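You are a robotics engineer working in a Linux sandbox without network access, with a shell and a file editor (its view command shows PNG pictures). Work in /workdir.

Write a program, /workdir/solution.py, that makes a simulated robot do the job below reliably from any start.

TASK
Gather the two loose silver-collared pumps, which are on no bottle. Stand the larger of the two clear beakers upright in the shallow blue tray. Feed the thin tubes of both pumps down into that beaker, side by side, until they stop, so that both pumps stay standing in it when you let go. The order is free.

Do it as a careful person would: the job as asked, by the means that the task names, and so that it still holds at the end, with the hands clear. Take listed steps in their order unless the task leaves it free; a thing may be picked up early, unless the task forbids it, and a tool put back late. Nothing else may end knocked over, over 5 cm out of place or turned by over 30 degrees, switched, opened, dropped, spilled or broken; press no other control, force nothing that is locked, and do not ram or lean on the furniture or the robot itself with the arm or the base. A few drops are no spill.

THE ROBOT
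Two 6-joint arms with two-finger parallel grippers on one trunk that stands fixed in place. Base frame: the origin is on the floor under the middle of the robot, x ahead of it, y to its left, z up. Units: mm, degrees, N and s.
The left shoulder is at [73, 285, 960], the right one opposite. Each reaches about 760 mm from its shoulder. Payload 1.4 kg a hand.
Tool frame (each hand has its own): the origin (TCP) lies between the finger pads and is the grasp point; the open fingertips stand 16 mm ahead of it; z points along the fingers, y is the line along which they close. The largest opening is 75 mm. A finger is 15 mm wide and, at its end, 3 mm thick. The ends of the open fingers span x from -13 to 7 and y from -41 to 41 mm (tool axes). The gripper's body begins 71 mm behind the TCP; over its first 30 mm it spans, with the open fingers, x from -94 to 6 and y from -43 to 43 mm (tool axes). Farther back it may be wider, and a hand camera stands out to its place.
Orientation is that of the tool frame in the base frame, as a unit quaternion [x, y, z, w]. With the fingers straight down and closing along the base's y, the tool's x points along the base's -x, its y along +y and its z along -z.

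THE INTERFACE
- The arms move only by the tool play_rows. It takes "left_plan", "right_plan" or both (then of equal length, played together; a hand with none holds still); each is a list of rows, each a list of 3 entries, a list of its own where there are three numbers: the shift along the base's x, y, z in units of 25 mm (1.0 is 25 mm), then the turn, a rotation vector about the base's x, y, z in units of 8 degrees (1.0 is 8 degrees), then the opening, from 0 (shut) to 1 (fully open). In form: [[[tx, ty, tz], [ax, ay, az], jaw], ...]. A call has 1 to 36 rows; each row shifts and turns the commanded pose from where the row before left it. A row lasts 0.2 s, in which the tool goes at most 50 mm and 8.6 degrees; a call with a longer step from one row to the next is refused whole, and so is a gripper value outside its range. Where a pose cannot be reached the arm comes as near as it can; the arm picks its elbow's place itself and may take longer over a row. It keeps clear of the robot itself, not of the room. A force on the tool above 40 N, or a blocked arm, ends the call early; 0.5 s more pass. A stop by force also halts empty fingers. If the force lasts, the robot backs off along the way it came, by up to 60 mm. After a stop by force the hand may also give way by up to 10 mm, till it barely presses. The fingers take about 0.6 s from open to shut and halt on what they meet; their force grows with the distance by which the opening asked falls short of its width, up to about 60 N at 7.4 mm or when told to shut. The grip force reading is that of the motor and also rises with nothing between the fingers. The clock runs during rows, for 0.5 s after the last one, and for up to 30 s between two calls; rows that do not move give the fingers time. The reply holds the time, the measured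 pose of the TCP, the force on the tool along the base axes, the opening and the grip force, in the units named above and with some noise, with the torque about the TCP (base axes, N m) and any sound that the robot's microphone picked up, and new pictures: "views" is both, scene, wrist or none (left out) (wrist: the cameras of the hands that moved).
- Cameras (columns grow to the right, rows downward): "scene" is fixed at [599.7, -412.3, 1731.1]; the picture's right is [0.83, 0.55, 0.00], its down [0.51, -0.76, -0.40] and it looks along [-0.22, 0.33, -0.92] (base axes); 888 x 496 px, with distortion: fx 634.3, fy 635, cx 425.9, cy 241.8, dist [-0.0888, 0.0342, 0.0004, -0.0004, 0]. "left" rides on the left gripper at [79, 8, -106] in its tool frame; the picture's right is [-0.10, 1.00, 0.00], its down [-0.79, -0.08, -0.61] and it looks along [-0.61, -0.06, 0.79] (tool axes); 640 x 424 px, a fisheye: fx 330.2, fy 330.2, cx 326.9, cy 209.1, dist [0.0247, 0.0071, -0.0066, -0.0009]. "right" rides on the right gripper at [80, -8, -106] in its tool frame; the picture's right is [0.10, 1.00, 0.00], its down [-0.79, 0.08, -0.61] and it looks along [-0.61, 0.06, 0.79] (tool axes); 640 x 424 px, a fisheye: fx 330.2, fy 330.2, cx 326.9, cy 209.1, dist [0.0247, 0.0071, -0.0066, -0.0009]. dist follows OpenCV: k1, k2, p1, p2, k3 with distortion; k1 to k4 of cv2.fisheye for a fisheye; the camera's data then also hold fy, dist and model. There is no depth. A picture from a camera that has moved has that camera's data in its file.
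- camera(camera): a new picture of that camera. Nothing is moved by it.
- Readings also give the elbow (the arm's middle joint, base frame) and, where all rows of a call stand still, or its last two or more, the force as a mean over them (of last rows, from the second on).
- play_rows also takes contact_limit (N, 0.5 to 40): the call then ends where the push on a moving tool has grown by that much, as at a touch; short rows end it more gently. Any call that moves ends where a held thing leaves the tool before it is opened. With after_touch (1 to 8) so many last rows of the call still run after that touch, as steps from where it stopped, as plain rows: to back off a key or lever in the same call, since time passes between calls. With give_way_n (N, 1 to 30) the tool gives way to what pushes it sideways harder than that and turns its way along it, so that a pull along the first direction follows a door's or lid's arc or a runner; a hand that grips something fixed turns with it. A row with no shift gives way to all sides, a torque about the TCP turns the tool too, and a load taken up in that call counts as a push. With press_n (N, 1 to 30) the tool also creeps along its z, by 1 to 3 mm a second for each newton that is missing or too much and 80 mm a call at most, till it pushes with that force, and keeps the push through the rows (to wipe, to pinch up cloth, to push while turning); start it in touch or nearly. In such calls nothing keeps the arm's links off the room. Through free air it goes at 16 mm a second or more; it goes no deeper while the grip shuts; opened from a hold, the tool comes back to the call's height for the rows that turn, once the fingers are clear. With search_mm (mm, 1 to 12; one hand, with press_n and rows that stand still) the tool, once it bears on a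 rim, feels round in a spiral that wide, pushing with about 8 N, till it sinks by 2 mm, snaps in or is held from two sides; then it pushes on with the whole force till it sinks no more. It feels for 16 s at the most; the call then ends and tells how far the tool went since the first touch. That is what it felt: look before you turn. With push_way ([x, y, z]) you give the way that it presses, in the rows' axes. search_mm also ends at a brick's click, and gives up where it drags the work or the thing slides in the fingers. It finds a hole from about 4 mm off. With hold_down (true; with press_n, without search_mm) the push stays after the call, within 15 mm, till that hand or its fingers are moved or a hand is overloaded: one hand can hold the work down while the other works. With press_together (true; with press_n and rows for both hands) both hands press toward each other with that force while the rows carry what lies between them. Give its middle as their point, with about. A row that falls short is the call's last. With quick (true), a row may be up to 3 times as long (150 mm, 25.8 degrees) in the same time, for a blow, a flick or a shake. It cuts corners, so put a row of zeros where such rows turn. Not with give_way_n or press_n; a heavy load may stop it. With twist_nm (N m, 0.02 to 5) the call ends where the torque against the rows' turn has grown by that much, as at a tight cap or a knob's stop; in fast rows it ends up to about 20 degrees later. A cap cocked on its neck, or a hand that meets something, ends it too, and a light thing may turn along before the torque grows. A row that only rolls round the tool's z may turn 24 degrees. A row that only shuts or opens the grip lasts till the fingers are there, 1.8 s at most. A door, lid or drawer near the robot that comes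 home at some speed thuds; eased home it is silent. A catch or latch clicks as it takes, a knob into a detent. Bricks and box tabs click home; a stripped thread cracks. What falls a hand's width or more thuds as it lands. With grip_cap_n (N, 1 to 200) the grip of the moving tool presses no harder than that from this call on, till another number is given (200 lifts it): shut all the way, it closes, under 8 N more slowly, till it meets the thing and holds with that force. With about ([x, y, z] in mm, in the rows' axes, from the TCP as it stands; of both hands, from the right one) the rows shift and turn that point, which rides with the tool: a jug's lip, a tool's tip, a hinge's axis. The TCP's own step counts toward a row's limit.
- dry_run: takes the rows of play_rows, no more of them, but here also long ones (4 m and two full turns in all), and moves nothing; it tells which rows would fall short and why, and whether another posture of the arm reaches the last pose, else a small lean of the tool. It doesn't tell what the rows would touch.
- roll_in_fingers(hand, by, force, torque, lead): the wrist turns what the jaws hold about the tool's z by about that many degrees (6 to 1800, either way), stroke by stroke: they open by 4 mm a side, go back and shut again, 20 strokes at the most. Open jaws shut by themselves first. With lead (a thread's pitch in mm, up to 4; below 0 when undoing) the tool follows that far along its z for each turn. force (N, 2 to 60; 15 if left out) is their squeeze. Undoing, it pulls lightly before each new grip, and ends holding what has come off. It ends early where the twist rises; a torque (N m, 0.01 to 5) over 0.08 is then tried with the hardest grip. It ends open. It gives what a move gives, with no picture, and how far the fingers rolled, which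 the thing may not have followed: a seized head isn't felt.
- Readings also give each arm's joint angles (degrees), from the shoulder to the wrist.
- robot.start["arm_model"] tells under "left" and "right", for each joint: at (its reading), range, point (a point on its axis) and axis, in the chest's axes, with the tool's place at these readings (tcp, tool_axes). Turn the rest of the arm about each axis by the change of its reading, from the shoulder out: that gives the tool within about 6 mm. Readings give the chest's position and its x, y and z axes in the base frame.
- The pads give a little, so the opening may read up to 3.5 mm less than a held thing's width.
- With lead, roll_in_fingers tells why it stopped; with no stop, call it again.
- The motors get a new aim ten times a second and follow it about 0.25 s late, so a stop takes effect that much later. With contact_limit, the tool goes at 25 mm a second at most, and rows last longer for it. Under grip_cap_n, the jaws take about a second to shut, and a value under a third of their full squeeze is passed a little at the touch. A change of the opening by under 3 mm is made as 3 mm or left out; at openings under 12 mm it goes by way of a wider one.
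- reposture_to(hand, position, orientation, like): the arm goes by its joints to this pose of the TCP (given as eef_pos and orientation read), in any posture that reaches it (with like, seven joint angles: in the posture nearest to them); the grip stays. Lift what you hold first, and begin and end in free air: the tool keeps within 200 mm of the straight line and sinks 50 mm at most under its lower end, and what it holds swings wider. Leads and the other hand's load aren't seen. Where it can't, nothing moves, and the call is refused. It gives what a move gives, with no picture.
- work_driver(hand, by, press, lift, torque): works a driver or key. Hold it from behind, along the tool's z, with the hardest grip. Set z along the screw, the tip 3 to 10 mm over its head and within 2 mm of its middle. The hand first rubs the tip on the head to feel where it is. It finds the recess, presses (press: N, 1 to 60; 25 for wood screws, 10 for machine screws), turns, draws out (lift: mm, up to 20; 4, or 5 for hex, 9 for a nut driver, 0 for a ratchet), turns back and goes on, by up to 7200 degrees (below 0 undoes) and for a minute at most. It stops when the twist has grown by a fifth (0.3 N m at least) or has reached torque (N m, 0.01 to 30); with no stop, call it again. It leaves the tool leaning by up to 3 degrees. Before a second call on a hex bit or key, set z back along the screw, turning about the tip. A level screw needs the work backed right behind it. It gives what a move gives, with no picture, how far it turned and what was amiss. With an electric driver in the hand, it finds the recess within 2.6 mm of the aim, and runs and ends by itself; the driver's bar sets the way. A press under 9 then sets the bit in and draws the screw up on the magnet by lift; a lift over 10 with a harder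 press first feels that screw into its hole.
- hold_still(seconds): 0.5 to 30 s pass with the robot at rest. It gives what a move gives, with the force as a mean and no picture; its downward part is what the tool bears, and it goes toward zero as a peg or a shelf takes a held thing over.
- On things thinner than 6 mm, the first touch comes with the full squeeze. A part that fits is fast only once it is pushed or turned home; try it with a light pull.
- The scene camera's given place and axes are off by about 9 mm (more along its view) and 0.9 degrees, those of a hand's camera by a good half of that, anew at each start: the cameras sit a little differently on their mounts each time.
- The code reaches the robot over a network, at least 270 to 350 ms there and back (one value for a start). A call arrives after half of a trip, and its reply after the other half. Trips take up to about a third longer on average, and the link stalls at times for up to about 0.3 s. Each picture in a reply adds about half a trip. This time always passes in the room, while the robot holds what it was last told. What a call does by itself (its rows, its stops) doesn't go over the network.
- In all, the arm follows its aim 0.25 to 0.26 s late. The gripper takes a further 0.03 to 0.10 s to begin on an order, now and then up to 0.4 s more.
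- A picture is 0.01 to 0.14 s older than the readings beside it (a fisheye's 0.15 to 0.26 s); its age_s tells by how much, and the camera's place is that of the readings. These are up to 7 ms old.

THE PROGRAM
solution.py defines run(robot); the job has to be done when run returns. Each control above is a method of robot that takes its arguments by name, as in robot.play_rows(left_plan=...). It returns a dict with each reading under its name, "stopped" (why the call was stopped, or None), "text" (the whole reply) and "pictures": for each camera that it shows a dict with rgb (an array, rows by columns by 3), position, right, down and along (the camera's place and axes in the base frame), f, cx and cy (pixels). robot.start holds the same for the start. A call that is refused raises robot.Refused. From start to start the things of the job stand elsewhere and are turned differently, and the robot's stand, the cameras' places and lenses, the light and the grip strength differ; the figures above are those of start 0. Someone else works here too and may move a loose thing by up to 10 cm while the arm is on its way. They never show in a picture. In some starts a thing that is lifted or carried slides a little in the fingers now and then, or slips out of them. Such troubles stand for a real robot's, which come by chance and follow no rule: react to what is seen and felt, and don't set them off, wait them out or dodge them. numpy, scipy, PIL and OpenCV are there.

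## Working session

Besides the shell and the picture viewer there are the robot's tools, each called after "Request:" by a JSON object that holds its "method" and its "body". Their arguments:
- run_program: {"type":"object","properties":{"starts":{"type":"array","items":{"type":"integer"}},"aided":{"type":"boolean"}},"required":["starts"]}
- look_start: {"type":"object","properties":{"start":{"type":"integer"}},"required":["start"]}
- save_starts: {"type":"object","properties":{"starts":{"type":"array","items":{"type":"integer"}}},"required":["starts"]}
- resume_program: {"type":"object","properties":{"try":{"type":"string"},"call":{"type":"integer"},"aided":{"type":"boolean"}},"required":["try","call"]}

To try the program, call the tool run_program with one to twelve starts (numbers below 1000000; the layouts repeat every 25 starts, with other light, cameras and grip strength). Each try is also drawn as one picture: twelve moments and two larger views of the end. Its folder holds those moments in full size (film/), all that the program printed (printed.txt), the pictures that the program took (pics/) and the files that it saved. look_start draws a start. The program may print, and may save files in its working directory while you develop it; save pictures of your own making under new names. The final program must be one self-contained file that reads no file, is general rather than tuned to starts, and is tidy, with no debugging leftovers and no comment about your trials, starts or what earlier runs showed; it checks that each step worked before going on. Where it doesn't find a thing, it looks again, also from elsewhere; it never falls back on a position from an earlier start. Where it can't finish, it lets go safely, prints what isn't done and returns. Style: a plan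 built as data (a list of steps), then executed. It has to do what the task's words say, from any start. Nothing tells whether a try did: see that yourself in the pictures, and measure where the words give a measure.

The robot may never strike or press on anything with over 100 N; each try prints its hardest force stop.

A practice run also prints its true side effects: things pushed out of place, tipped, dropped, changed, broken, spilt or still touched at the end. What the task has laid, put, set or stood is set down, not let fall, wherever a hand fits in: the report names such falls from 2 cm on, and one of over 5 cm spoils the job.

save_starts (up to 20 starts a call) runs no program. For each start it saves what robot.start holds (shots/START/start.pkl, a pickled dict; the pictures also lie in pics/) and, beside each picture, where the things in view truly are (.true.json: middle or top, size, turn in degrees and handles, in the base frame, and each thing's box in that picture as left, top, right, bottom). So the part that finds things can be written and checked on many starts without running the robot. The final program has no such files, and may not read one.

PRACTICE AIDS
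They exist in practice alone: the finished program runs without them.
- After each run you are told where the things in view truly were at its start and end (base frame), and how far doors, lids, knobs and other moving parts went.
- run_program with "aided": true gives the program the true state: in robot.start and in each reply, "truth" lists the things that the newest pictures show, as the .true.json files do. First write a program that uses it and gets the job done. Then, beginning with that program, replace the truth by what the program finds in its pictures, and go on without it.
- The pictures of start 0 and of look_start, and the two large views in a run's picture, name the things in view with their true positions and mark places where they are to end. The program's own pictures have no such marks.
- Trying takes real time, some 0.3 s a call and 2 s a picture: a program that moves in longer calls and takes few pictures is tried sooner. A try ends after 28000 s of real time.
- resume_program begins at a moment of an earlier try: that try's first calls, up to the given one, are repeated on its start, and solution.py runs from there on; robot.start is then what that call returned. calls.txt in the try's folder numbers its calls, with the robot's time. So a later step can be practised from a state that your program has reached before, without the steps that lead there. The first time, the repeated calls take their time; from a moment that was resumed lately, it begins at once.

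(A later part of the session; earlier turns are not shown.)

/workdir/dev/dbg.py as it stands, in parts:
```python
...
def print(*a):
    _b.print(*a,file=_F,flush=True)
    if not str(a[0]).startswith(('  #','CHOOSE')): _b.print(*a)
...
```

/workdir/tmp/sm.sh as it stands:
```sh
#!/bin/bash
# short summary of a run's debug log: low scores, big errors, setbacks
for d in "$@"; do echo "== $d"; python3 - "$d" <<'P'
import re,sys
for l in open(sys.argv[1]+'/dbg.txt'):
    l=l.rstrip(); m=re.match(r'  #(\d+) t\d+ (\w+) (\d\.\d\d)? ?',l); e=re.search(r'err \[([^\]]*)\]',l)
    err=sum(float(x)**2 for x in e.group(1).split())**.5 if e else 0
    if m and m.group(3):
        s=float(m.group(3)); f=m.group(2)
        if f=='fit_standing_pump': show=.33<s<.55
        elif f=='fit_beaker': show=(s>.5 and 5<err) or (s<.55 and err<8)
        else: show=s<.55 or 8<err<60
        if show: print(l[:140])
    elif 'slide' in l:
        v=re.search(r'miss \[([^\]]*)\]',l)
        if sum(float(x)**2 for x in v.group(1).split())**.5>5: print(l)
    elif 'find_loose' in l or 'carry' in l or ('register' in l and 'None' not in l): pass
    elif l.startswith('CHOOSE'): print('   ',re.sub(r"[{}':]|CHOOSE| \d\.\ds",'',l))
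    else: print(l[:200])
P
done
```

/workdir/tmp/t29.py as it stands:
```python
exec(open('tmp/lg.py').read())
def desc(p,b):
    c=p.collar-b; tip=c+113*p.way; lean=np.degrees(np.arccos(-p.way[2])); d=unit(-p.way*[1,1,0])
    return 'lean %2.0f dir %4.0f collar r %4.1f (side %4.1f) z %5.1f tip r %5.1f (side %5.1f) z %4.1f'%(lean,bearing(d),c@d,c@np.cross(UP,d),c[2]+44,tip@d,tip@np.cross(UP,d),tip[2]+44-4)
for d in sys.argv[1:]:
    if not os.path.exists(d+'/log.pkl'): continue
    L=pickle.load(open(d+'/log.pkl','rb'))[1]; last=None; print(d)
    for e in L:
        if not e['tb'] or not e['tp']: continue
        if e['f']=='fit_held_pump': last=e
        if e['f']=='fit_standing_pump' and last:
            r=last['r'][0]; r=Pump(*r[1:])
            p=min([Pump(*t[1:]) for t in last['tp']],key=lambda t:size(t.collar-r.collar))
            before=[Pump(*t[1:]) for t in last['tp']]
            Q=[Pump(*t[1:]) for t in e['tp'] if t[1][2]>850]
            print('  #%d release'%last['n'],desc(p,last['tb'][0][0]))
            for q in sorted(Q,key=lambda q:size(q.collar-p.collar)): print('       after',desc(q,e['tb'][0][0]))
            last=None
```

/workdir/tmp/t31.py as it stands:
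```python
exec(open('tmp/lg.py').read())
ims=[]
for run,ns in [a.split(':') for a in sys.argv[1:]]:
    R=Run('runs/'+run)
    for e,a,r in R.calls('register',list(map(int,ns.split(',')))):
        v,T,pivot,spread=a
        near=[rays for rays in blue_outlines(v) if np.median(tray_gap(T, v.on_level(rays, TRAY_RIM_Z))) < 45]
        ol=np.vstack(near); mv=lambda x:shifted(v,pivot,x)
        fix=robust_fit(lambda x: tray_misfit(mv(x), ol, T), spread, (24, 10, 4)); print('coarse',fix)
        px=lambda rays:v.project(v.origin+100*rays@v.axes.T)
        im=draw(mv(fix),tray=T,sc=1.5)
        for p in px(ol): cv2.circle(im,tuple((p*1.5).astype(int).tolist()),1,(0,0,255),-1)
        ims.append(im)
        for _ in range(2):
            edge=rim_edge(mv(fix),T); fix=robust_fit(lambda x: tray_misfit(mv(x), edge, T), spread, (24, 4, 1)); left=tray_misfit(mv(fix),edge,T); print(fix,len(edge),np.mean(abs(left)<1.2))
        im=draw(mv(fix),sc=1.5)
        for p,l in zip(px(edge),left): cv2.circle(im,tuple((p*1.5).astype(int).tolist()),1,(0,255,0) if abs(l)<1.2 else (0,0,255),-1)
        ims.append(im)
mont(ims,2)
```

Request:
{"method": "run_program", "body": {"starts": [6,18,19,20,21,22,23,24], "aided": true}}

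```text
start 6: the program ran to its end; ended at 483 s after 156 calls; force stops 0; side effects: none; picture: runs/012_start6/film.png
truly, at the start (base frame, mm): large beaker middle [507.0, -234.0, 824.0], turned -13.0 degrees; pump tray top [461.0, -7.0, 784.0], turned -177.0 degrees; spare treatment pump middle [468.0, -150.0, 793.0], turned -90.0 degrees; beaker top [507.0, -234.0, 784.0], turned -13.0 degrees; spare treatment pump middle [403.0, 160.0, 793.0], turned 90.0 degrees; first spare pump head middle [395.0, -150.0, 793.0], slid to -0.0 (shut 0.0, open 5.0); pump tray middle [461.0, -7.0, 791.0], turned -177.0 degrees; second spare pump head middle [475.0, 160.0, 793.0], slid to -0.0 (shut 0.0, open 5.0); round bottle middle [667.0, 111.0, 799.0], turned 2.0 degrees
truly, at the end (base frame, mm): large beaker middle [474.0, -6.0, 828.0], turned -9.0 degrees; pump tray top [461.0, -7.0, 784.0], turned -177.0 degrees; spare treatment pump middle [476.0, 1.0, 846.0], turned -171.0 degrees; beaker top [474.0, -6.0, 788.0], turned -9.0 degrees; spare treatment pump middle [475.0, -14.0, 846.0], turned -63.0 degrees; first spare pump head middle [491.0, 43.0, 903.0], slid to -0.0 (shut 0.0, open 5.0); overcap middle [653.0, 435.0, 914.0], turned -78.0 degrees; clear square bottle pump head middle [653.0, 435.0, 916.0], slid to -0.0 (shut 0.0, open 5.0)
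truly, parts that move: first spare pump head slides from 0 (shut) to 5 (open) mm: -0 at the start, -0 to -0 on the way, -0 at the end; second spare pump head slides from 0 (shut) to 5 (open) mm: -0 at the start, -0 to -0 on the way, -0 at the end; clear square bottle pump head slides from 0 (shut) to 5 (open) mm: -0 at the start, -0 to -0 on the way, -0 at the end; clear lotion sample bottle pump head slides from 0 (shut) to 5 (open) mm: -0 at the start, -0 to -0 on the way, -0 at the end; clear round bottle pump head slides from 0 (shut) to 5 (open) mm: -0 at the start, -0 to -0 on the way, -0 at the end
The job is done.
calls 156 pics 46 clock 482.5

start 18: the program ran to its end; ended at 502 s after 165 calls; force stops 0; side effects: none; picture: runs/012_start18/film.png
truly, at the start (base frame, mm): large beaker middle [527.0, -231.0, 824.0], turned 179.0 degrees; pump tray top [480.0, 10.0, 784.0], turned 0.0 degrees; spare treatment pump middle [468.0, -150.0, 793.0], turned -90.0 degrees; beaker top [527.0, -231.0, 784.0], turned 179.0 degrees; spare treatment pump middle [403.0, 160.0, 793.0], turned 90.0 degrees; first spare pump head middle [395.0, -150.0, 793.0], slid to -0.0 (shut 0.0, open 5.0); pump tray middle [480.0, 10.0, 791.0], turned 0.0 degrees; second spare pump head middle [475.0, 160.0, 793.0], slid to -0.0 (shut 0.0, open 5.0); round bottle middle [667.0, 111.0, 799.0], turned 2.0 degrees
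truly, at the end (base frame, mm): large beaker middle [486.0, 11.0, 828.0], turned 178.0 degrees; pump tray top [480.0, 10.0, 784.0], turned 0.0 degrees; spare treatment pump middle [493.0, 15.0, 846.0], turned 105.0 degrees; beaker top [486.0, 11.0, 788.0], turned 178.0 degrees; spare treatment pump middle [488.0, 10.0, 846.0], turned -47.0 degrees; overcap middle [653.0, 435.0, 914.0], turned -78.0 degrees; clear square bottle pump head middle [653.0, 435.0, 916.0], slid to -0.0 (shut 0.0, open 5.0); short treatment pump middle [653.0, 435.0, 848.0], turned -78.0 degrees
truly, parts that move: first spare pump head slides from 0 (shut) to 5 (open) mm: -0 at the start, -0 to -0 on the way, -0 at the end; second spare pump head slides from 0 (shut) to 5 (open) mm: -0 at the start, -0 to -0 on the way, -0 at the end; clear square bottle pump head slides from 0 (shut) to 5 (open) mm: -0 at the start, -0 to -0 on the way, -0 at the end; clear lotion sample bottle pump head slides from 0 (shut) to 5 (open) mm: -0 at the start, -0 to -0 on the way, -0 at the end; clear round bottle pump head slides from 0 (shut) to 5 (open) mm: -0 at the start, -0 to -0 on the way, -0 at the end
Setback: the beaker is not where it was
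The job is done.
calls 165 pics 49 clock 502.2

start 19: the program ran to its end; ended at 523 s after 176 calls; force stops 0; side effects: none; picture: runs/012_start19/film.png
truly, at the start (base frame, mm): large beaker middle [539.0, -292.0, 824.0], turned 92.0 degrees; pump tray top [530.0, -40.0, 784.0], turned 0.0 degrees; spare treatment pump middle [518.0, -200.0, 793.0], turned -90.0 degrees; beaker top [539.0, -292.0, 784.0], turned 92.0 degrees; spare treatment pump middle [453.0, 110.0, 793.0], turned 90.0 degrees; pump tray middle [530.0, -40.0, 791.0], turned 0.0 degrees; second spare pump head middle [525.0, 110.0, 793.0], slid to -0.0 (shut 0.0, open 5.0); first spare pump head middle [445.0, -200.0, 793.0], slid to -0.0 (shut 0.0, open 5.0)
truly, at the end (base frame, mm): large beaker middle [529.0, -34.0, 828.0], turned 96.0 degrees; pump tray top [530.0, -40.0, 784.0], turned 0.0 degrees; spare treatment pump middle [530.0, -26.0, 845.0], turned 110.0 degrees; beaker top [529.0, -34.0, 788.0], turned 96.0 degrees; spare treatment pump middle [529.0, -38.0, 846.0], turned -59.0 degrees
truly, parts that move: second spare pump head slides from 0 (shut) to 5 (open) mm: -0 at the start, -0 to -0 on the way, -0 at the end; first spare pump head slides from 0 (shut) to 5 (open) mm: -0 at the start, -0 to -0 on the way, -0 at the end; clear lotion sample bottle pump head slides from 0 (shut) to 5 (open) mm: -0 at the start, -0 to -0 on the way, -0 at the end; clear square bottle pump head slides from 0 (shut) to 5 (open) mm: -0 at the start, -0 to -0 on the way, -0 at the end; clear round bottle pump head slides from 0 (shut) to 5 (open) mm: -0 at the start, -0 to -0 on the way, -0 at the end
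The job is done.
calls 176 pics 50 clock 523.0

start 20: the program ran to its end; ended at 477 s after 160 calls; force stops 0; side effects: none; picture: runs/012_start20/film.png
truly, at the start (base frame, mm): large beaker middle [467.0, -173.0, 824.0], turned 178.0 degrees; pump tray top [405.0, 55.0, 784.0], turned -5.0 degrees; spare treatment pump middle [418.0, -100.0, 793.0], turned -90.0 degrees; beaker top [467.0, -173.0, 784.0], turned 178.0 degrees; spare treatment pump middle [353.0, 210.0, 793.0], turned 90.0 degrees; first spare pump head middle [345.0, -100.0, 793.0], slid to -0.0 (shut 0.0, open 5.0); pump tray middle [405.0, 55.0, 791.0], turned -5.0 degrees; second spare pump head middle [425.0, 210.0, 793.0], slid to -0.0 (shut 0.0, open 5.0); round bottle middle [617.0, 161.0, 799.0], turned 2.0 degrees; round bottle middle [655.0, 161.0, 799.0], turned 2.0 degrees; round bottle middle [658.0, 16.0, 799.0], turned 103.0 degrees; drip tray middle [675.0, -345.0, 791.0], turned -90.0 degrees; round bottle middle [693.0, 162.0, 799.0], turned 1.0 degrees; overcap middle [727.0, -397.0, 927.0], turned -90.0 degrees; clear lotion sample bottle pump head middle [727.0, -397.0, 929.0], slid to -0.0 (shut 0.0, open 5.0); treatment pump middle [727.0, -397.0, 857.0], turned -90.0 degrees
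truly, at the end (base frame, mm): large beaker middle [409.0, 59.0, 828.0], turned 179.0 degrees; pump tray top [405.0, 55.0, 784.0], turned -5.0 degrees; spare treatment pump middle [411.0, 66.0, 846.0], turned 139.0 degrees; beaker top [409.0, 59.0, 788.0], turned 179.0 degrees; spare treatment pump middle [409.0, 54.0, 846.0], turned -59.0 degrees; first spare pump head middle [422.0, 109.0, 903.0], slid to -0.0 (shut 0.0, open 5.0); overcap middle [603.0, 485.0, 914.0], turned -78.0 degrees; clear square bottle pump head middle [603.0, 485.0, 916.0], slid to -0.0 (shut 0.0, open 5.0); short treatment pump middle [603.0, 485.0, 848.0], turned -78.0 degrees; square bottle middle [603.0, 485.0, 838.0], turned -78.0 degrees
truly, parts that move: first spare pump head slides from 0 (shut) to 5 (open) mm: -0 at the start, -0 to -0 on the way, -0 at the end; second spare pump head slides from 0 (shut) to 5 (open) mm: -0 at the start, -0 to -0 on the way, -0 at the end; clear lotion sample bottle pump head slides from 0 (shut) to 5 (open) mm: -0 at the start, -0 to -0 on the way, -0 at the end; clear square bottle pump head slides from 0 (shut) to 5 (open) mm: -0 at the start, -0 to -0 on the way, -0 at the end; clear round bottle pump head slides from 0 (shut) to 5 (open) mm: -0 at the start, -0 to -0 on the way, -0 at the end
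The job is done.
calls 160 pics 46 clock 476.6

start 21: the program ran to its end; ended at 482 s after 154 calls; force stops 0; side effects: none; picture: runs/012_start21/film.png
truly, at the start (base frame, mm): large beaker middle [504.0, -239.0, 824.0], turned -93.0 degrees; pump tray top [430.0, 27.0, 784.0], turned 177.0 degrees; spare treatment pump middle [418.0, -150.0, 793.0], turned -90.0 degrees; beaker top [504.0, -239.0, 784.0], turned -93.0 degrees; spare treatment pump middle [353.0, 160.0, 793.0], turned 90.0 degrees; pump tray middle [430.0, 27.0, 791.0], turned 177.0 degrees; second spare pump head middle [425.0, 160.0, 793.0], slid to -0.0 (shut 0.0, open 5.0); first spare pump head middle [345.0, -150.0, 793.0], slid to -0.0 (shut 0.0, open 5.0); round bottle middle [617.0, 111.0, 799.0], turned 2.0 degrees; round bottle middle [658.0, -34.0, 799.0], turned 103.0 degrees; round bottle middle [655.0, 111.0, 799.0], turned 2.0 degrees
truly, at the end (base frame, mm): large beaker middle [433.0, 28.0, 828.0], turned -86.0 degrees; pump tray top [430.0, 27.0, 784.0], turned 177.0 degrees; spare treatment pump middle [435.0, 34.0, 846.0], turned 142.0 degrees; beaker top [433.0, 28.0, 788.0], turned -86.0 degrees; spare treatment pump middle [433.0, 22.0, 846.0], turned -61.0 degrees; overcap middle [603.0, 435.0, 914.0], turned -78.0 degrees; clear square bottle pump head middle [603.0, 435.0, 916.0], slid to -0.0 (shut 0.0, open 5.0); first spare pump head middle [452.0, 76.0, 902.0], slid to -0.0 (shut 0.0, open 5.0); short treatment pump middle [603.0, 435.0, 848.0], turned -78.0 degrees; second spare pump head middle [448.0, -10.0, 910.0], slid to -0.0 (shut 0.0, open 5.0)
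truly, parts that move: second spare pump head slides from 0 (shut) to 5 (open) mm: -0 at the start, -0 to -0 on the way, -0 at the end; first spare pump head slides from 0 (shut) to 5 (open) mm: -0 at the start, -0 to -0 on the way, -0 at the end; clear square bottle pump head slides from 0 (shut) to 5 (open) mm: -0 at the start, -0 to -0 on the way, -0 at the end; clear lotion sample bottle pump head slides from 0 (shut) to 5 (open) mm: -0 at the start, -0 to -0 on the way, -0 at the end; clear round bottle pump head slides from 0 (shut) to 5 (open) mm: -0 at the start, -0 to -0 on the way, -0 at the end
The job is done.
calls 154 pics 46 clock 482.3

start 22: the program ran to its end; ended at 639 s after 213 calls; force stops 0; side effects: none; picture: runs/012_start22/film.png
truly, at the start (base frame, mm): large beaker middle [535.0, -181.0, 824.0], turned 166.0 degrees; pump tray top [477.0, 80.0, 784.0], turned 2.0 degrees; spare treatment pump middle [468.0, -100.0, 793.0], turned -90.0 degrees; beaker top [535.0, -181.0, 784.0], turned 166.0 degrees; spare treatment pump middle [403.0, 210.0, 793.0], turned 90.0 degrees; pump tray middle [477.0, 80.0, 791.0], turned 2.0 degrees; first spare pump head middle [395.0, -100.0, 793.0], slid to -0.0 (shut 0.0, open 5.0); second spare pump head middle [475.0, 210.0, 793.0], slid to -0.0 (shut 0.0, open 5.0); stirring paddle middle [635.0, -610.0, 784.0], turned -87.0 degrees
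truly, at the end (base frame, mm): large beaker middle [479.0, 85.0, 828.0], turned 161.0 degrees; pump tray top [477.0, 80.0, 784.0], turned 2.0 degrees; spare treatment pump middle [482.0, 96.0, 845.0], turned 16.0 degrees; beaker top [479.0, 85.0, 788.0], turned 161.0 degrees; spare treatment pump middle [482.0, 76.0, 844.0], turned -57.0 degrees; first spare pump head middle [511.0, 124.0, 905.0], slid to -0.0 (shut 0.0, open 5.0); overcap middle [653.0, 485.0, 914.0], turned -78.0 degrees; clear square bottle pump head middle [653.0, 485.0, 916.0], slid to -0.0 (shut 0.0, open 5.0); short treatment pump middle [653.0, 485.0, 848.0], turned -78.0 degrees
truly, parts that move: first spare pump head slides from 0 (shut) to 5 (open) mm: -0 at the start, -0 to -0 on the way, -0 at the end; second spare pump head slides from 0 (shut) to 5 (open) mm: -0 at the start, -0 to -0 on the way, -0 at the end; clear square bottle pump head slides from 0 (shut) to 5 (open) mm: -0 at the start, -0 to -0 on the way, -0 at the end; clear lotion sample bottle pump head slides from 0 (shut) to 5 (open) mm: -0 at the start, -0 to -0 on the way, -0 at the end; clear round bottle pump head slides from 0 (shut) to 5 (open) mm: -0 at the start, -0 to -0 on the way, -0 at the end
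Setback: the beaker is not where it was
Setback: the hand met something on its way down
Setback: the hand met something on its way down
The job is done.
calls 213 pics 61 clock 638.6

start 23: the program ran to its end; ended at 486 s after 160 calls; force stops 0; side effects: none; picture: runs/012_start23/film.png
truly, at the start (base frame, mm): large beaker middle [466.0, -216.0, 824.0], turned 97.0 degrees; pump tray top [430.0, 60.0, 784.0], turned 0.0 degrees; spare treatment pump middle [418.0, -100.0, 793.0], turned -90.0 degrees; beaker top [466.0, -216.0, 784.0], turned 97.0 degrees; spare treatment pump middle [353.0, 210.0, 793.0], turned 90.0 degrees; first spare pump head middle [345.0, -100.0, 793.0], slid to -0.0 (shut 0.0, open 5.0); pump tray middle [430.0, 60.0, 791.0], turned 0.0 degrees; second spare pump head middle [425.0, 210.0, 793.0], slid to -0.0 (shut 0.0, open 5.0); round bottle middle [617.0, 161.0, 799.0], turned 2.0 degrees; round bottle middle [658.0, 16.0, 799.0], turned 103.0 degrees; stirring paddle middle [585.0, -610.0, 784.0], turned -87.0 degrees; round bottle middle [655.0, 161.0, 799.0], turned 2.0 degrees
truly, at the end (base frame, mm): large beaker middle [434.0, 64.0, 828.0], turned 92.0 degrees; pump tray top [430.0, 60.0, 784.0], turned 0.0 degrees; spare treatment pump middle [438.0, 70.0, 846.0], turned 147.0 degrees; beaker top [434.0, 64.0, 788.0], turned 92.0 degrees; spare treatment pump middle [436.0, 55.0, 845.0], turned -48.0 degrees; overcap middle [603.0, 485.0, 914.0], turned -78.0 degrees; clear square bottle pump head middle [603.0, 485.0, 916.0], slid to -0.0 (shut 0.0, open 5.0); first spare pump head middle [454.0, 112.0, 903.0], slid to -0.0 (shut 0.0, open 5.0); short treatment pump middle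 [603.0, 485.0, 848.0], turned -78.0 degrees; square bottle middle [603.0, 485.0, 838.0], turned -78.0 degrees; pump tray middle [430.0, 60.0, 791.0], turned 0.0 degrees; second spare pump head middle [455.0, 17.0, 904.0], slid to -0.0 (shut 0.0, open 5.0); stirring paddle middle [585.0, -610.0, 784.0], turned -87.0 degrees
truly, parts that move: first spare pump head slides from 0 (shut) to 5 (open) mm: -0 at the start, -0 to -0 on the way, -0 at the end; second spare pump head slides from 0 (shut) to 5 (open) mm: -0 at the start, -0 to -0 on the way, -0 at the end; clear square bottle pump head slides from 0 (shut) to 5 (open) mm: -0 at the start, -0 to -0 on the way, -0 at the end; clear lotion sample bottle pump head slides from 0 (shut) to 5 (open) mm: -0 at the start, -0 to -0 on the way, -0 at the end; clear round bottle pump head slides from 0 (shut) to 5 (open) mm: -0 at the start, -0 to -0 on the way, -0 at the end
The job is done.
calls 160 pics 48 clock 486.1

start 24: the program ran to its end; ended at 487 s after 160 calls; force stops 0; side effects: none; picture: runs/012_start24/film.png
truly, at the start (base frame, mm): large beaker middle [587.0, -288.0, 824.0], turned 148.0 degrees; pump tray top [551.0, -43.0, 784.0], turned -2.0 degrees; spare treatment pump middle [518.0, -200.0, 793.0], turned -90.0 degrees; beaker top [587.0, -288.0, 784.0], turned 148.0 degrees; spare treatment pump middle [453.0, 110.0, 793.0], turned 90.0 degrees; first spare pump head middle [445.0, -200.0, 793.0], slid to -0.0 (shut 0.0, open 5.0); second spare pump head middle [525.0, 110.0, 793.0], slid to -0.0 (shut 0.0, open 5.0); pump tray middle [551.0, -43.0, 791.0], turned -2.0 degrees
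truly, at the end (base frame, mm): large beaker middle [552.0, -29.0, 828.0], turned 163.0 degrees; pump tray top [551.0, -43.0, 784.0], turned -2.0 degrees; spare treatment pump middle [558.0, -22.0, 846.0], turned 26.0 degrees; beaker top [552.0, -29.0, 788.0], turned 163.0 degrees; spare treatment pump middle [554.0, -38.0, 844.0], turned -53.0 degrees
truly, parts that move: first spare pump head slides from 0 (shut) to 5 (open) mm: -0 at the start, -0 to -0 on the way, -0 at the end; second spare pump head slides from 0 (shut) to 5 (open) mm: -0 at the start, -0 to -0 on the way, -0 at the end; clear lotion sample bottle pump head slides from 0 (shut) to 5 (open) mm: -0 at the start, -0 to -0 on the way, -0 at the end; clear round bottle pump head slides from 0 (shut) to 5 (open) mm: -0 at the start, -0 to -0 on the way, -0 at the end; clear square bottle pump head slides from 0 (shut) to 5 (open) mm: -0 at the start, -0 to -0 on the way, -0 at the end
The job is done.
calls 160 pics 46 clock 486.4
```

```bash
cd /workdir; tmp/sm.sh runs/012_* | grep -v "take a pump\|calls [0-9]* pics\|job is done\|turn the pump\|register None" | cut -c1-150; python3 tmp/t29.py runs/012_start{19,22,24} | cut -c1-100
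```

```text
== runs/012_start18
     take the beaker right side -1, yaw 30, pitch 20, swing 0 
Setback: the beaker is not where it was
     take the beaker right side -1, yaw 30, pitch 20, swing 0 
     feed the tube in left yaw -75, lean 24 
  #59 t180 fit_held_pump 0.88 collar [ 504.6  -39.6 1043. ] brg 91 el -67 bow 7 err [-5.7 -4.5  5.4] way [ 6.8 -0.5 -0.5] (0.7s)
     feed the tube in right yaw 90, lean 24 
== runs/012_start19
     take the beaker right side -1, yaw 30, pitch 30, swing 0 
     feed the tube in left yaw -75, lean 24 
     feed the tube in right yaw 90, lean 14 
  #145 slide right calls 2 miss [ 1.5  1.1 11.9] w 26.1
  #152 slide right calls 2 miss [-1.2  0.1  5.7] w 26.1
  #159 slide right calls 2 miss [-1.7 -0.5  8.3] w 26.1
== runs/012_start20
     take the beaker right side -1, yaw 30, pitch 20, swing 0 
     feed the tube in left yaw -75, lean 24 
     feed the tube in right yaw 90, lean 14 
== runs/012_start21
     take the beaker right side -1, yaw 30, pitch 20, swing 0 
  #12 t31 fit_beaker 0.52 foot [ 537.8 -253.6  780. ] err [ 2.7 -1.4  0. ] tilt 0/0 (0.3s)
  #15 t36 fit_beaker 0.52 foot [ 534.6 -254.6  780. ] err [-0.5 -2.4  0. ] tilt 0/0 (0.1s)
  #25 slide right calls 2 miss [ 2.1 -0.4  5.8] w 5.3
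     feed the tube in left yaw -75, lean 24 
  #96 slide right calls 2 miss [1.9 1.2 6.6] w 26.2
  #115 t357 fit_loose_pump 0.62 collar [ 427.4 -155.9  793. ] brg -89 el 0 bow 1 err [-0.9  8.3  0. ] way [3.3 0.  0. ] (0.2s)
     feed the tube in right yaw 90, lean 14 
== runs/012_start22
     take the beaker right side 1, yaw 15, pitch 20, swing 0 
Setback: the beaker is not where it was
     take the beaker right side -1, yaw 30, pitch 30, swing 0 
     feed the tube in left yaw -75, lean 24 
  #121 t365 fit_loose_pump 0.80 collar [ 415.8 -109.4  793. ] brg -87 el 0 bow 1 err [-9.1 -4.8  0. ] way [4.4 0.1 0. ] (0.1s)
  #123 t371 fit_loose_pump 0.76 collar [ 415.4 -110.2  793. ] brg -87 el 0 bow 1 err [-9.6 -5.6  0. ] way [5.1 0.1 0. ] (0.1s)
  #127 slide right calls 3 miss [ 0.9  1.5 10.7] w 48.1
  #128 t380 fit_loose_pump 0.78 collar [ 416.9 -112.7  793. ] brg -86 el 0 bow 3 err [-8.1 -8.1  0. ] way [6.6 0.2 0. ] (0.2s)
Setback: the hand met something on its way down
  #142 t431 fit_loose_pump 0.74 collar [ 415.3 -109.6  793. ] brg -88 el 0 bow 1 err [-9.7 -5.   0. ] way [4.3 0.1 0. ] (0.1s)
  #146 t439 fit_loose_pump 0.77 collar [ 416.  -111.4  793. ] brg -87 el 0 bow 0 err [-9.  -6.8  0. ] way [5.7 0.2 0. ] (0.1s)
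  #150 slide right calls 3 miss [1.9 1.3 8.6] w 48.1
  #151 t448 fit_loose_pump 0.76 collar [ 415.8 -112.1  793. ] brg -87 el 0 bow 0 err [-9.2 -7.5  0. ] way [5.7 0.2 0. ] (0.1s)
Setback: the hand met something on its way down
  #164 t498 fit_loose_pump 0.76 collar [ 416.4 -109.   793. ] brg -88 el 0 bow 0 err [-8.6 -4.4  0. ] way [4.2 0.1 0. ] (0.1s)
  #169 t508 fit_loose_pump 0.77 collar [ 417.2 -110.9  793. ] brg -87 el 0 bow 0 err [-7.7 -6.2  0. ] way [5.5 0.2 0. ] (0.1s)
  #173 slide right calls 3 miss [0.2 0.8 7.7] w 48.1
  #174 t516 fit_loose_pump 0.76 collar [ 417.3 -112.9  793. ] brg -87 el 0 bow 0 err [-7.6 -8.2  0. ] way [5.5 0.2 0. ] (0.1s)
     feed the tube in right yaw 30, lean 14 
  #200 t590 fit_held_pump 0.84 collar [468.5  55.2 886. ] brg 109 el -62 bow 7 err [-3.5  9.   3.8] way [  3.3 -12.8  -8.2] (0.8s)
== runs/012_start23
     take the beaker right side 1, yaw 15, pitch 10, swing 0 
     feed the tube in left yaw -75, lean 24 
     feed the tube in right yaw 90, lean 24 
  #122 t377 fit_held_pump 0.89 collar [ 389.1  107.3 1059.8] brg -102 el -69 bow 7 err [-0.2  7.1 17. ] way [-3.4  7.2 -2.7] (0.7s)
  #132 t400 fit_held_pump 0.50 collar [397.6  89.6 916.8] brg -86 el -64 bow 7 err [-2.   3.7  8.8] way [ 3.9  0.2 -0. ] (0.8s)
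  #135 slide right calls 2 miss [ 4.5  2.6 10.3] w 26.1
  #143 slide right calls 2 miss [2.5 3.  6.8] w 26.1
== runs/012_start24
     take the beaker right side -1, yaw 30, pitch 30, swing 0 
  #19 t51 fit_held_beaker 0.52 foot [558.6 -33.  827.1] err [ 7.4  1.2 -3. ] tilt 2/0 (0.9s)
  #23 slide right calls 2 miss [3.5 2.8 7.3] w 5.3
     feed the tube in left yaw -75, lean 24 
  #52 t158 fit_held_pump 0.84 collar [ 558.9  -56.8 1036.2] brg 106 el -68 bow 7 err [-3.5  5.8 -8.7] way [ 4.9 -4.1 -2.4] (0.7s)
  #67 t191 fit_beaker 0.53 foot [549.6 -20.9 784. ] err [-0.8  0.1  0. ] tilt 0/0 (0.3s)
     feed the tube in right yaw 15, lean 14 
  #132 t401 fit_held_pump 0.91 collar [ 565.4   -3.6 1058.1] brg -145 el -80 bow 7 err [-3.1  1.7  9.8] way [ 9.1  0.6 -1.7] (1.4s)
== runs/012_start6
     take the beaker right side -1, yaw 30, pitch 20, swing 0 
     feed the tube in left yaw -75, lean 24 
  #117 t352 fit_loose_pump 0.57 collar [ 445.1 -168.1  793. ] brg -90 el 0 bow 3 err [-4.3  8.9 -1. ] way [ 0.7 -0.   0. ] (0.1s)
     feed the tube in right yaw 90, lean 14 
  #136 t413 fit_held_pump 0.57 collar [467.   26.5 941.4] brg -110 el -76 bow 7 err [-5.8  2.4  8. ] way [-10.9   2.7  -0.3] (0.8s)
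  #139 slide right calls 2 miss [ 4.4 -0.1  7.6] w 26.2
  #143 t430 fit_held_pump 0.50 collar [473.7 -11.1 889.8] brg 107 el -56 bow 7 err [-10.1   5.    3. ] way [-4.4  6.9  4.9] (0.8s)
runs/012_start19
  #67 release lean 26 dir  -86 collar r 25.2 (side  5.5) z 106.1 tip r -24.5 (side   5.5) z  0.6
       after lean 30 dir  -81 collar r 26.5 (side  3.7) z 103.9 tip r -29.5 (side   3.7) z  1.7
  #164 release lean 13 dir   87 collar r  5.6 (side -11.5) z 118.2 tip r -20.5 (side -11.5) z  4.2
       after lean 29 dir  -66 collar r 26.3 (side -2.2) z 103.6 tip r -28.1 (side  -2.2) z  0.6
       after lean 36 dir   79 collar r 35.7 (side  0.5) z  98.5 tip r -31.4 (side   0.5) z  3.6
runs/012_start22
  #76 release lean 25 dir  -83 collar r 23.2 (side  4.2) z 106.9 tip r -24.6 (side   4.2) z  0.5
       after lean 28 dir  -71 collar r 28.7 (side  1.4) z 102.6 tip r -25.2 (side   1.4) z -0.7
  #201 release lean 12 dir   22 collar r  3.6 (side 15.8) z 114.0 tip r -19.7 (side  15.8) z -0.5
       after lean 34 dir   43 collar r 35.9 (side  5.6) z  99.8 tip r -27.2 (side   5.6) z  2.1
       after lean 34 dir  -72 collar r 35.4 (side  0.0) z  98.9 tip r -27.8 (side   0.0) z  1.2
runs/012_start24
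  #68 release lean 25 dir  -81 collar r 23.6 (side  1.1) z 106.9 tip r -24.5 (side   1.1) z  0.7
       after lean 37 dir  -80 collar r 35.5 (side  0.5) z  99.6 tip r -32.2 (side   0.5) z  5.1
  #148 release lean 14 dir    1 collar r  5.6 (side 11.0) z 114.3 tip r -22.6 (side  11.0) z  0.9
       after lean 36 dir   23 collar r 35.5 (side  4.3) z 100.3 tip r -30.6 (side   4.3) z  4.6
       after lean 34 dir  -82 collar r 35.2 (side  0.9) z  98.9 tip r -28.4 (side   0.9) z  1.5
```

```bash
cd /workdir && sed -i 's/edge=rim_edge(mv(fix),T); fix=.*print/edge=rim_edge(mv(fix),T); ne=np.abs(tray_misses(mv(fix),edge,T)).argmin(0); fix=robust_fit(lambda x: np.choose(ne,tray_misses(mv(x), edge, T)), spread, (24, 4, 1)); left=np.choose(ne,tray_misses(mv(fix),edge,T)); print/; s/ol=np.vstack(near)/ol=outermost(v,np.vstack(near))/; s/lambda x: tray_misfit(mv(x), ol, T)/lambda x: tray_misses(mv(x), ol, T)[1]/; s/print(.coarse.,fix)/print(e["n"],"coarse",fix,spread[[0,3]])/; s/mont(ims,2)/mont(ims,2,sc=.7)/' tmp/t31.py; python3 tmp/t31.py 012_start22:121 012_start21:112,113,115
```

```text
121 coarse [ -5.9 -16.2  11.8   2.7   1.5   0.8] [25.  4.]
[ -5.6 -18.   18.4   2.1   1.7   1.3] 111 0.8738738738738738
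[ -5.8 -18.   18.1   2.1   1.7   1.3] 113 0.8761061946902655
112 coarse [ 1.  -1.9 -0.1 -0.   0.2 -0.4] [12.6  2. ]
[ 1.7 -2.1 -0.8 -0.  -0.  -0.2] 58 0.9827586206896551
[ 1.6 -2.  -0.8  0.  -0.  -0.2] 57 0.9473684210526315
```

View /workdir/tmp/m.png

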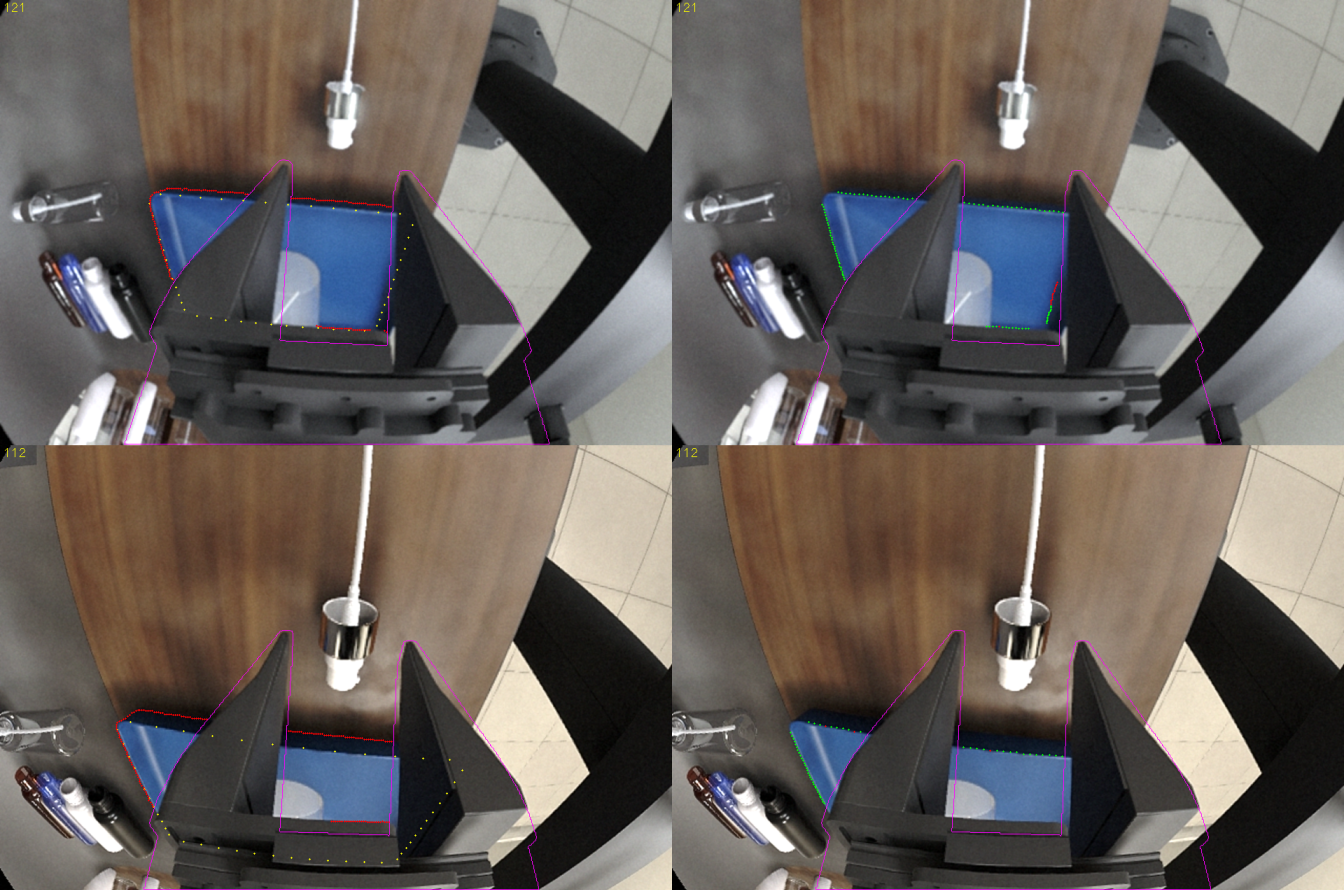

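```bash
cd /workdir && cat > tmp/t37.py <<'E'
import pickle,sys,numpy as np
np.set_printoptions(precision=1,suppress=True)
for a in sys.argv[1:]:
    d,r=a.split(':'); lo,hi=map(int,r.split('-')); print(d)
    for m in pickle.load(open('runs/'+d+'/log.pkl','rb'))[2]:
        if lo<=m['n']<=hi: print(' ',m['n'],m['h'][0],'cmd',m['rows'][:,0].sum(0),'got',m['p1'][0]-m['p0'][0],'F',np.array(m['F']),'w',m['w'],m['stop'] or '')
E
python3 tmp/t37.py 012_start22:124-127 012_start22:170-176 012_start19:143-159
```

```text
012_start22
  124 r cmd [  4.2  -3.4 -16. ] got [  3.8  -1.3 -15.1] F [-0.5 -1.   1.7] w 48.1 
  125 r cmd [  0.6  -0.5 -15.4] got [ 0.3  0.3 -7.4] F [-0.6  0.3  5.1] w 48.1 
  126 r cmd [-2.2 -2.7 -2.1] got [ 0.  -0.2 -0.1] F [1.4 3.1 6. ] w 48.1 
  127 r cmd [ 2.   0.4 -1.8] got [ 0.  -0.1 -0.2] F [2.9 3.6 7.3] w 48.1 
012_start22
  170 r cmd [ -0.5  -2.1 -25.7] got [  2.2   1.1 -12.2] F [-2.8 -1.1  1. ] w 48.1 
  171 r cmd [  0.3  -0.9 -15.2] got [ 2.5  1.3 -7.1] F [1.4 1.2 5.5] w 48.1 
  172 r cmd [-5.1 -4.  -7.7] got [-0.3 -0.2 -0.4] F [-0.8  1.7  7.8] w 48.1 
  173 r cmd [-5.4 -4.1 -7. ] got [-0.3 -0.2 -0.3] F [ 3.3  3.9 10. ] w 48.1 
  174 r cmd [0. 0. 0.] got [0.  0.  0.1] F [ 4.1  3.7 10.6] w 48.1 
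  175 r cmd [0. 0. 0.] got [-5.9 -0.5 -0.5] F [-4.  -0.9  9.2] w 26.0 
  176 r cmd [14.1  9.2 74.4] got [ 4.2  0.2 38.6] F [ 0.4  0.6 -2.2] w 26.0 
012_start19
  143 r cmd [ -1.7  -9.4 -27.8] got [ -0.7  -7.4 -24. ] F [-0.8  0.7  1.8] w 26.1 
  144 r cmd [  0.   -3.1 -11.7] got [  0.6  -3.2 -11.5] F [-0.5  0.   1.2] w 26.1 
  145 r cmd [2.6 2.8 3.7] got [1.4 1.3 1.1] F [-2.4 -0.4  1.2] w 26.1 
  146 l cmd [ 3.7 -1.7 -0. ] got [ 3.5 -1.  -1.2] F [-3.6  0.7 -1.9] w 75.0 
  147 l cmd [0. 0. 0.] got [0.  0.1 0. ] F [-2.7  0.2 -1.7] w 75.0 
  148 l cmd [-96.1 -94.9   3.6] got [-93.5 -96.1   0.4] F [ 2.4 -1.4  1.6] w 75.0 
  149 l cmd [0. 0. 0.] got [-0.1  0.   0. ] F [ 1.8 -1.1  0.8] w 75.0 
  150 r cmd [0. 0. 0.] got [-0.1 -0.2 -0.4] F [-1.1 -1.2  1. ] w 26.1 
  151 r cmd [-3.5 -2.2 -1.4] got [-2.9 -0.7 -3.8] F [1.2 0.5 1.7] w 26.1 
  152 r cmd [ 1.9 -0.1  3.9] got [-0.4 -0.2  0.1] F [-4.2  0.6 -0.9] w 26.1 
  153 l cmd [-5.6  2.6 -0.1] got [-4.8  2.  -0.7] F [ 1.4 -1.8  2. ] w 75.0 
  154 l cmd [0. 0. 0.] got [-0.1  0.   0.1] F [ 1.9 -1.6  1.6] w 75.0 
  155 l cmd [97.1 94.2 -3.4] got [94.  95.   0.4] F [-7.4  0.7 -4.4] w 75.0 
  156 l cmd [0. 0. 0.] got [ 0.  -0.1  0.1] F [-4.6  1.2 -3.6] w 75.0 
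  157 r cmd [0. 0. 0.] got [ 0.6 -0.3  0.6] F [-4.3  0.9 -0.2] w 26.1 
  158 r cmd [ 4.8 -2.1  1.3] got [ 4.6 -1.5  6.5] F [-6.5  0.1  0.3] w 26.1 
  159 r cmd [-3.5 -1.3 -8.2] got [-3.1 -1.3 -6.5] F [ 1.8 -0.4  0.6] w 26.1 
```

```bash
cd /workdir && cat > tmp/t38.py <<'E'
import pickle,sys,numpy as np
np.set_printoptions(precision=1,suppress=True,linewidth=200)
for a in sys.argv[1:]:
    d,r=a.split(':'); lo,hi=map(int,r.split('-')); print(d)
    for m in pickle.load(open('runs/'+d+'/log.pkl','rb'))[2]:
        if lo<=m['n']<=hi and m['h']=='right' and abs(m['rows']).sum()>0: print(' ',m['n'],'cmd',m['rows'][:,0].sum(0),'got',m['p1'][0]-m['p0'][0],'q',m['q1'],'dq',m['q1']-m['q0'],m['text'][-200:] if 'short' in m['text'] or 'reach' in m['text'] else '')
E
python3 tmp/t38.py 012_start19:122-159 012_start23:116-143
```

```text
012_start19
  123 cmd [ 4.9  1.3 55.4] got [ 0.4 -0.1 42.2] q [ 14.3  49.5  66.5  65.1  89.2 -60.5] dq [-0.  -2.6 -5.1  8.1  0.  -0. ] 
  124 cmd [ -1.1  -0.3 153.2] got [  2.2   0.6 158.2] q [ 14.6  39.1  48.1  84.   89.9 -59.8] dq [  0.2 -10.4 -18.4  18.9   0.7   0.6] 
  125 cmd [ 43.8 120.6  15. ] got [ 44.  117.5  22.5] q [ 15.   42.7  41.4  69.2  57.6 -49.9] dq [  0.4   3.7  -6.8 -14.8 -32.4   9.9] 
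  126 cmd [-3.  91.3 28.3] got [-0.6 92.2 22.4] q [ 15.4  42.6  56.5  34.7  20.5 -38.3] dq [  0.4  -0.1  15.1 -34.6 -37.1  11.6] 
  132 cmd [  0.2   0.5 -29.6] got [ -0.9  -0.7 -26.2] q [ 15.7  42.5  61.6  31.8  20.6 -42.9] dq [ 0.1 -0.2  5.4 -3.2  0.2 -4.5] 
  133 cmd [ 0.6  1.4 -3.1] got [-0.5  1.2 -2.3] q [ 16.   42.6  61.5  32.4  21.3 -43.5] dq [ 0.3  0.1 -0.2  0.7  0.7 -0.7] 
  134 cmd [ -0.8 -13.9 -76.5] got [  0.1 -10.  -72.1] q [ 14.8  44.6  74.3  19.1  20.5 -45.9] dq [ -1.1   2.1  12.9 -13.4  -0.9  -2.4] 
  135 cmd [ 2.4 -0.4  2.1] got [ 1.4 -1.1 -0.4] q [ 14.7  44.7  74.5  18.5  20.4 -45.7] dq [-0.2  0.   0.2 -0.6 -0.   0.2] 
  136 cmd [-0.8  2.1  0.9] got [-0.9  0.8  0.3] q [ 14.8  44.7  74.2  19.4  20.6 -46.5] dq [ 0.1 -0.  -0.3  0.9  0.1 -0.8] 
  137 cmd [ 1.  -0.2  0.7] got [ 2.  -0.2  1.7] q [ 14.7  44.6  74.3  18.1  20.5 -45.3] dq [-0.1 -0.1  0.2 -1.2 -0.   1.2] 
  143 cmd [ -1.7  -9.4 -27.8] got [ -0.7  -7.4 -24. ] q [ 14.   46.2  77.   15.8  19.9 -47.3] dq [-0.8  1.5  2.7 -2.3 -0.6 -2. ] 
  144 cmd [  0.   -3.1 -11.7] got [  0.6  -3.2 -11.5] q [ 13.5  47.1  78.4  13.2  19.3 -47.3] dq [-0.5  0.9  1.5 -2.6 -0.6  0. ] 
  145 cmd [2.6 2.8 3.7] got [1.4 1.3 1.1] q [ 13.7  47.3  77.8  13.6  19.3 -48.2] dq [ 0.1  0.2 -0.6  0.4  0.  -0.9] 
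  151 cmd [-3.5 -2.2 -1.4] got [-2.9 -0.7 -3.8] q [ 13.4  47.3  79.8  10.1  18.5 -44.2] dq [-0.2  0.1  1.7 -3.2 -0.9  3.7] 
  152 cmd [ 1.9 -0.1  3.9] got [-0.4 -0.2  0.1] q [ 13.4  47.3  79.6  10.6  18.5 -44.2] dq [-0.  -0.  -0.2  0.5  0.   0. ] 
  158 cmd [ 4.8 -2.1  1.3] got [ 4.6 -1.5  6.5] q [ 13.   47.5  78.1  11.3  17.4 -46. ] dq [-0.4  0.2 -1.4  0.7 -1.1 -1.9] 
  159 cmd [-3.5 -1.3 -8.2] got [-3.1 -1.3 -6.5] q [ 12.9  47.5  79.7  10.3  17.5 -46.1] dq [-0.  -0.1  1.5 -1.   0.1 -0.2] 
012_start23
  116 cmd [ 0.3  0.1 98. ] got [ 0.7 -0.3 93.9] q [ 17.7  11.8  94.5  39.6  32.1 -46.9] dq [ -0.1  -4.5 -16.4  21.    0.   -0. ] 
  117 cmd [ 24.3 156.4   1.5] got [ 21.2 152.8  10.1] q [ 35.1  28.8  72.9  27.2  42.9 -25.5] dq [ 17.4  17.  -21.6 -12.4  10.8  21.4] 
  123 cmd [ 10.5  -5.9 -56. ] got [ 10.3  -1.8 -49.3] q [ 34.6  31.   79.9  18.9  43.4 -28.6] dq [-0.5  2.2  7.2 -8.3  0.5 -3.1] 
  124 cmd [-0.2 -1.9 -4. ] got [ 0.3 -2.3 -7.3] q [ 34.5  31.4  80.3  19.3  43.8 -29. ] dq [-0.1  0.4  0.3  0.4  0.4 -0.3] 
  125 cmd [-0.5  0.9 12.3] got [0.4 0.  1.9] q [ 34.5  31.4  79.8  19.8  43.8 -29. ] dq [-0.   0.  -0.5  0.5 -0.  -0. ] 
  126 cmd [ -0.5 -10.1 -87.8] got [  0.9  -9.  -74.8] q [ 33.5  34.7  92.6   3.4  43.  -30. ] dq [ -1.    3.2  12.9 -16.4  -0.7  -0.9] 
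  127 cmd [-1.8 -1.4 -3.7] got [-1.  -1.2 -5.1] q [ 33.4  35.1  93.1   3.1  42.6 -30.3] dq [-0.1  0.4  0.4 -0.3 -0.4 -0.4] 
  133 cmd [  3.7  -0.6 -11.6] got [ 1.4  0.1 -8.9] q [ 33.4  36.   93.9   1.5  42.9 -31.6] dq [ 0.   0.9  0.8 -1.7  0.1 -1.4] 
  134 cmd [  0.7  -2.8 -12.2] got [ 3.  -0.9 -6.1] q [ 33.2  36.7  94.6  -0.4  42.8 -32.6] dq [-0.2  0.7  0.7 -1.9 -0.1 -1. ] 
  135 cmd [ -4.5  -3.2 -10.3] got [ 0.4 -0.5 -0.2] q [ 33.   36.7  94.7  -0.6  42.6 -32.2] dq [-0.1  0.1  0.1 -0.2 -0.1  0.4] 
  141 cmd [ 5.2  8.1 36. ] got [-2.8  0.4  3.3] q [ 32.9  36.7  94.3  -0.3  41.9 -28.7] dq [-0.1 -0.1 -0.5  0.6 -0.7  3.4] 
  142 cmd [ -2.1  -3.7 -21.1] got [ 1.7  0.  -2.8] q [ 32.8  37.   94.7  -1.5  41.9 -28.7] dq [-0.1  0.4  0.4 -1.3 -0.  -0. ] 
  143 cmd [-2.8 -3.  -6.6] got [-0.1  0.1  0.1] q [ 32.6  37.1  95.3  -3.   41.2 -28.4] dq [-0.2  0.   0.6 -1.5 -0.7  0.4] 
```

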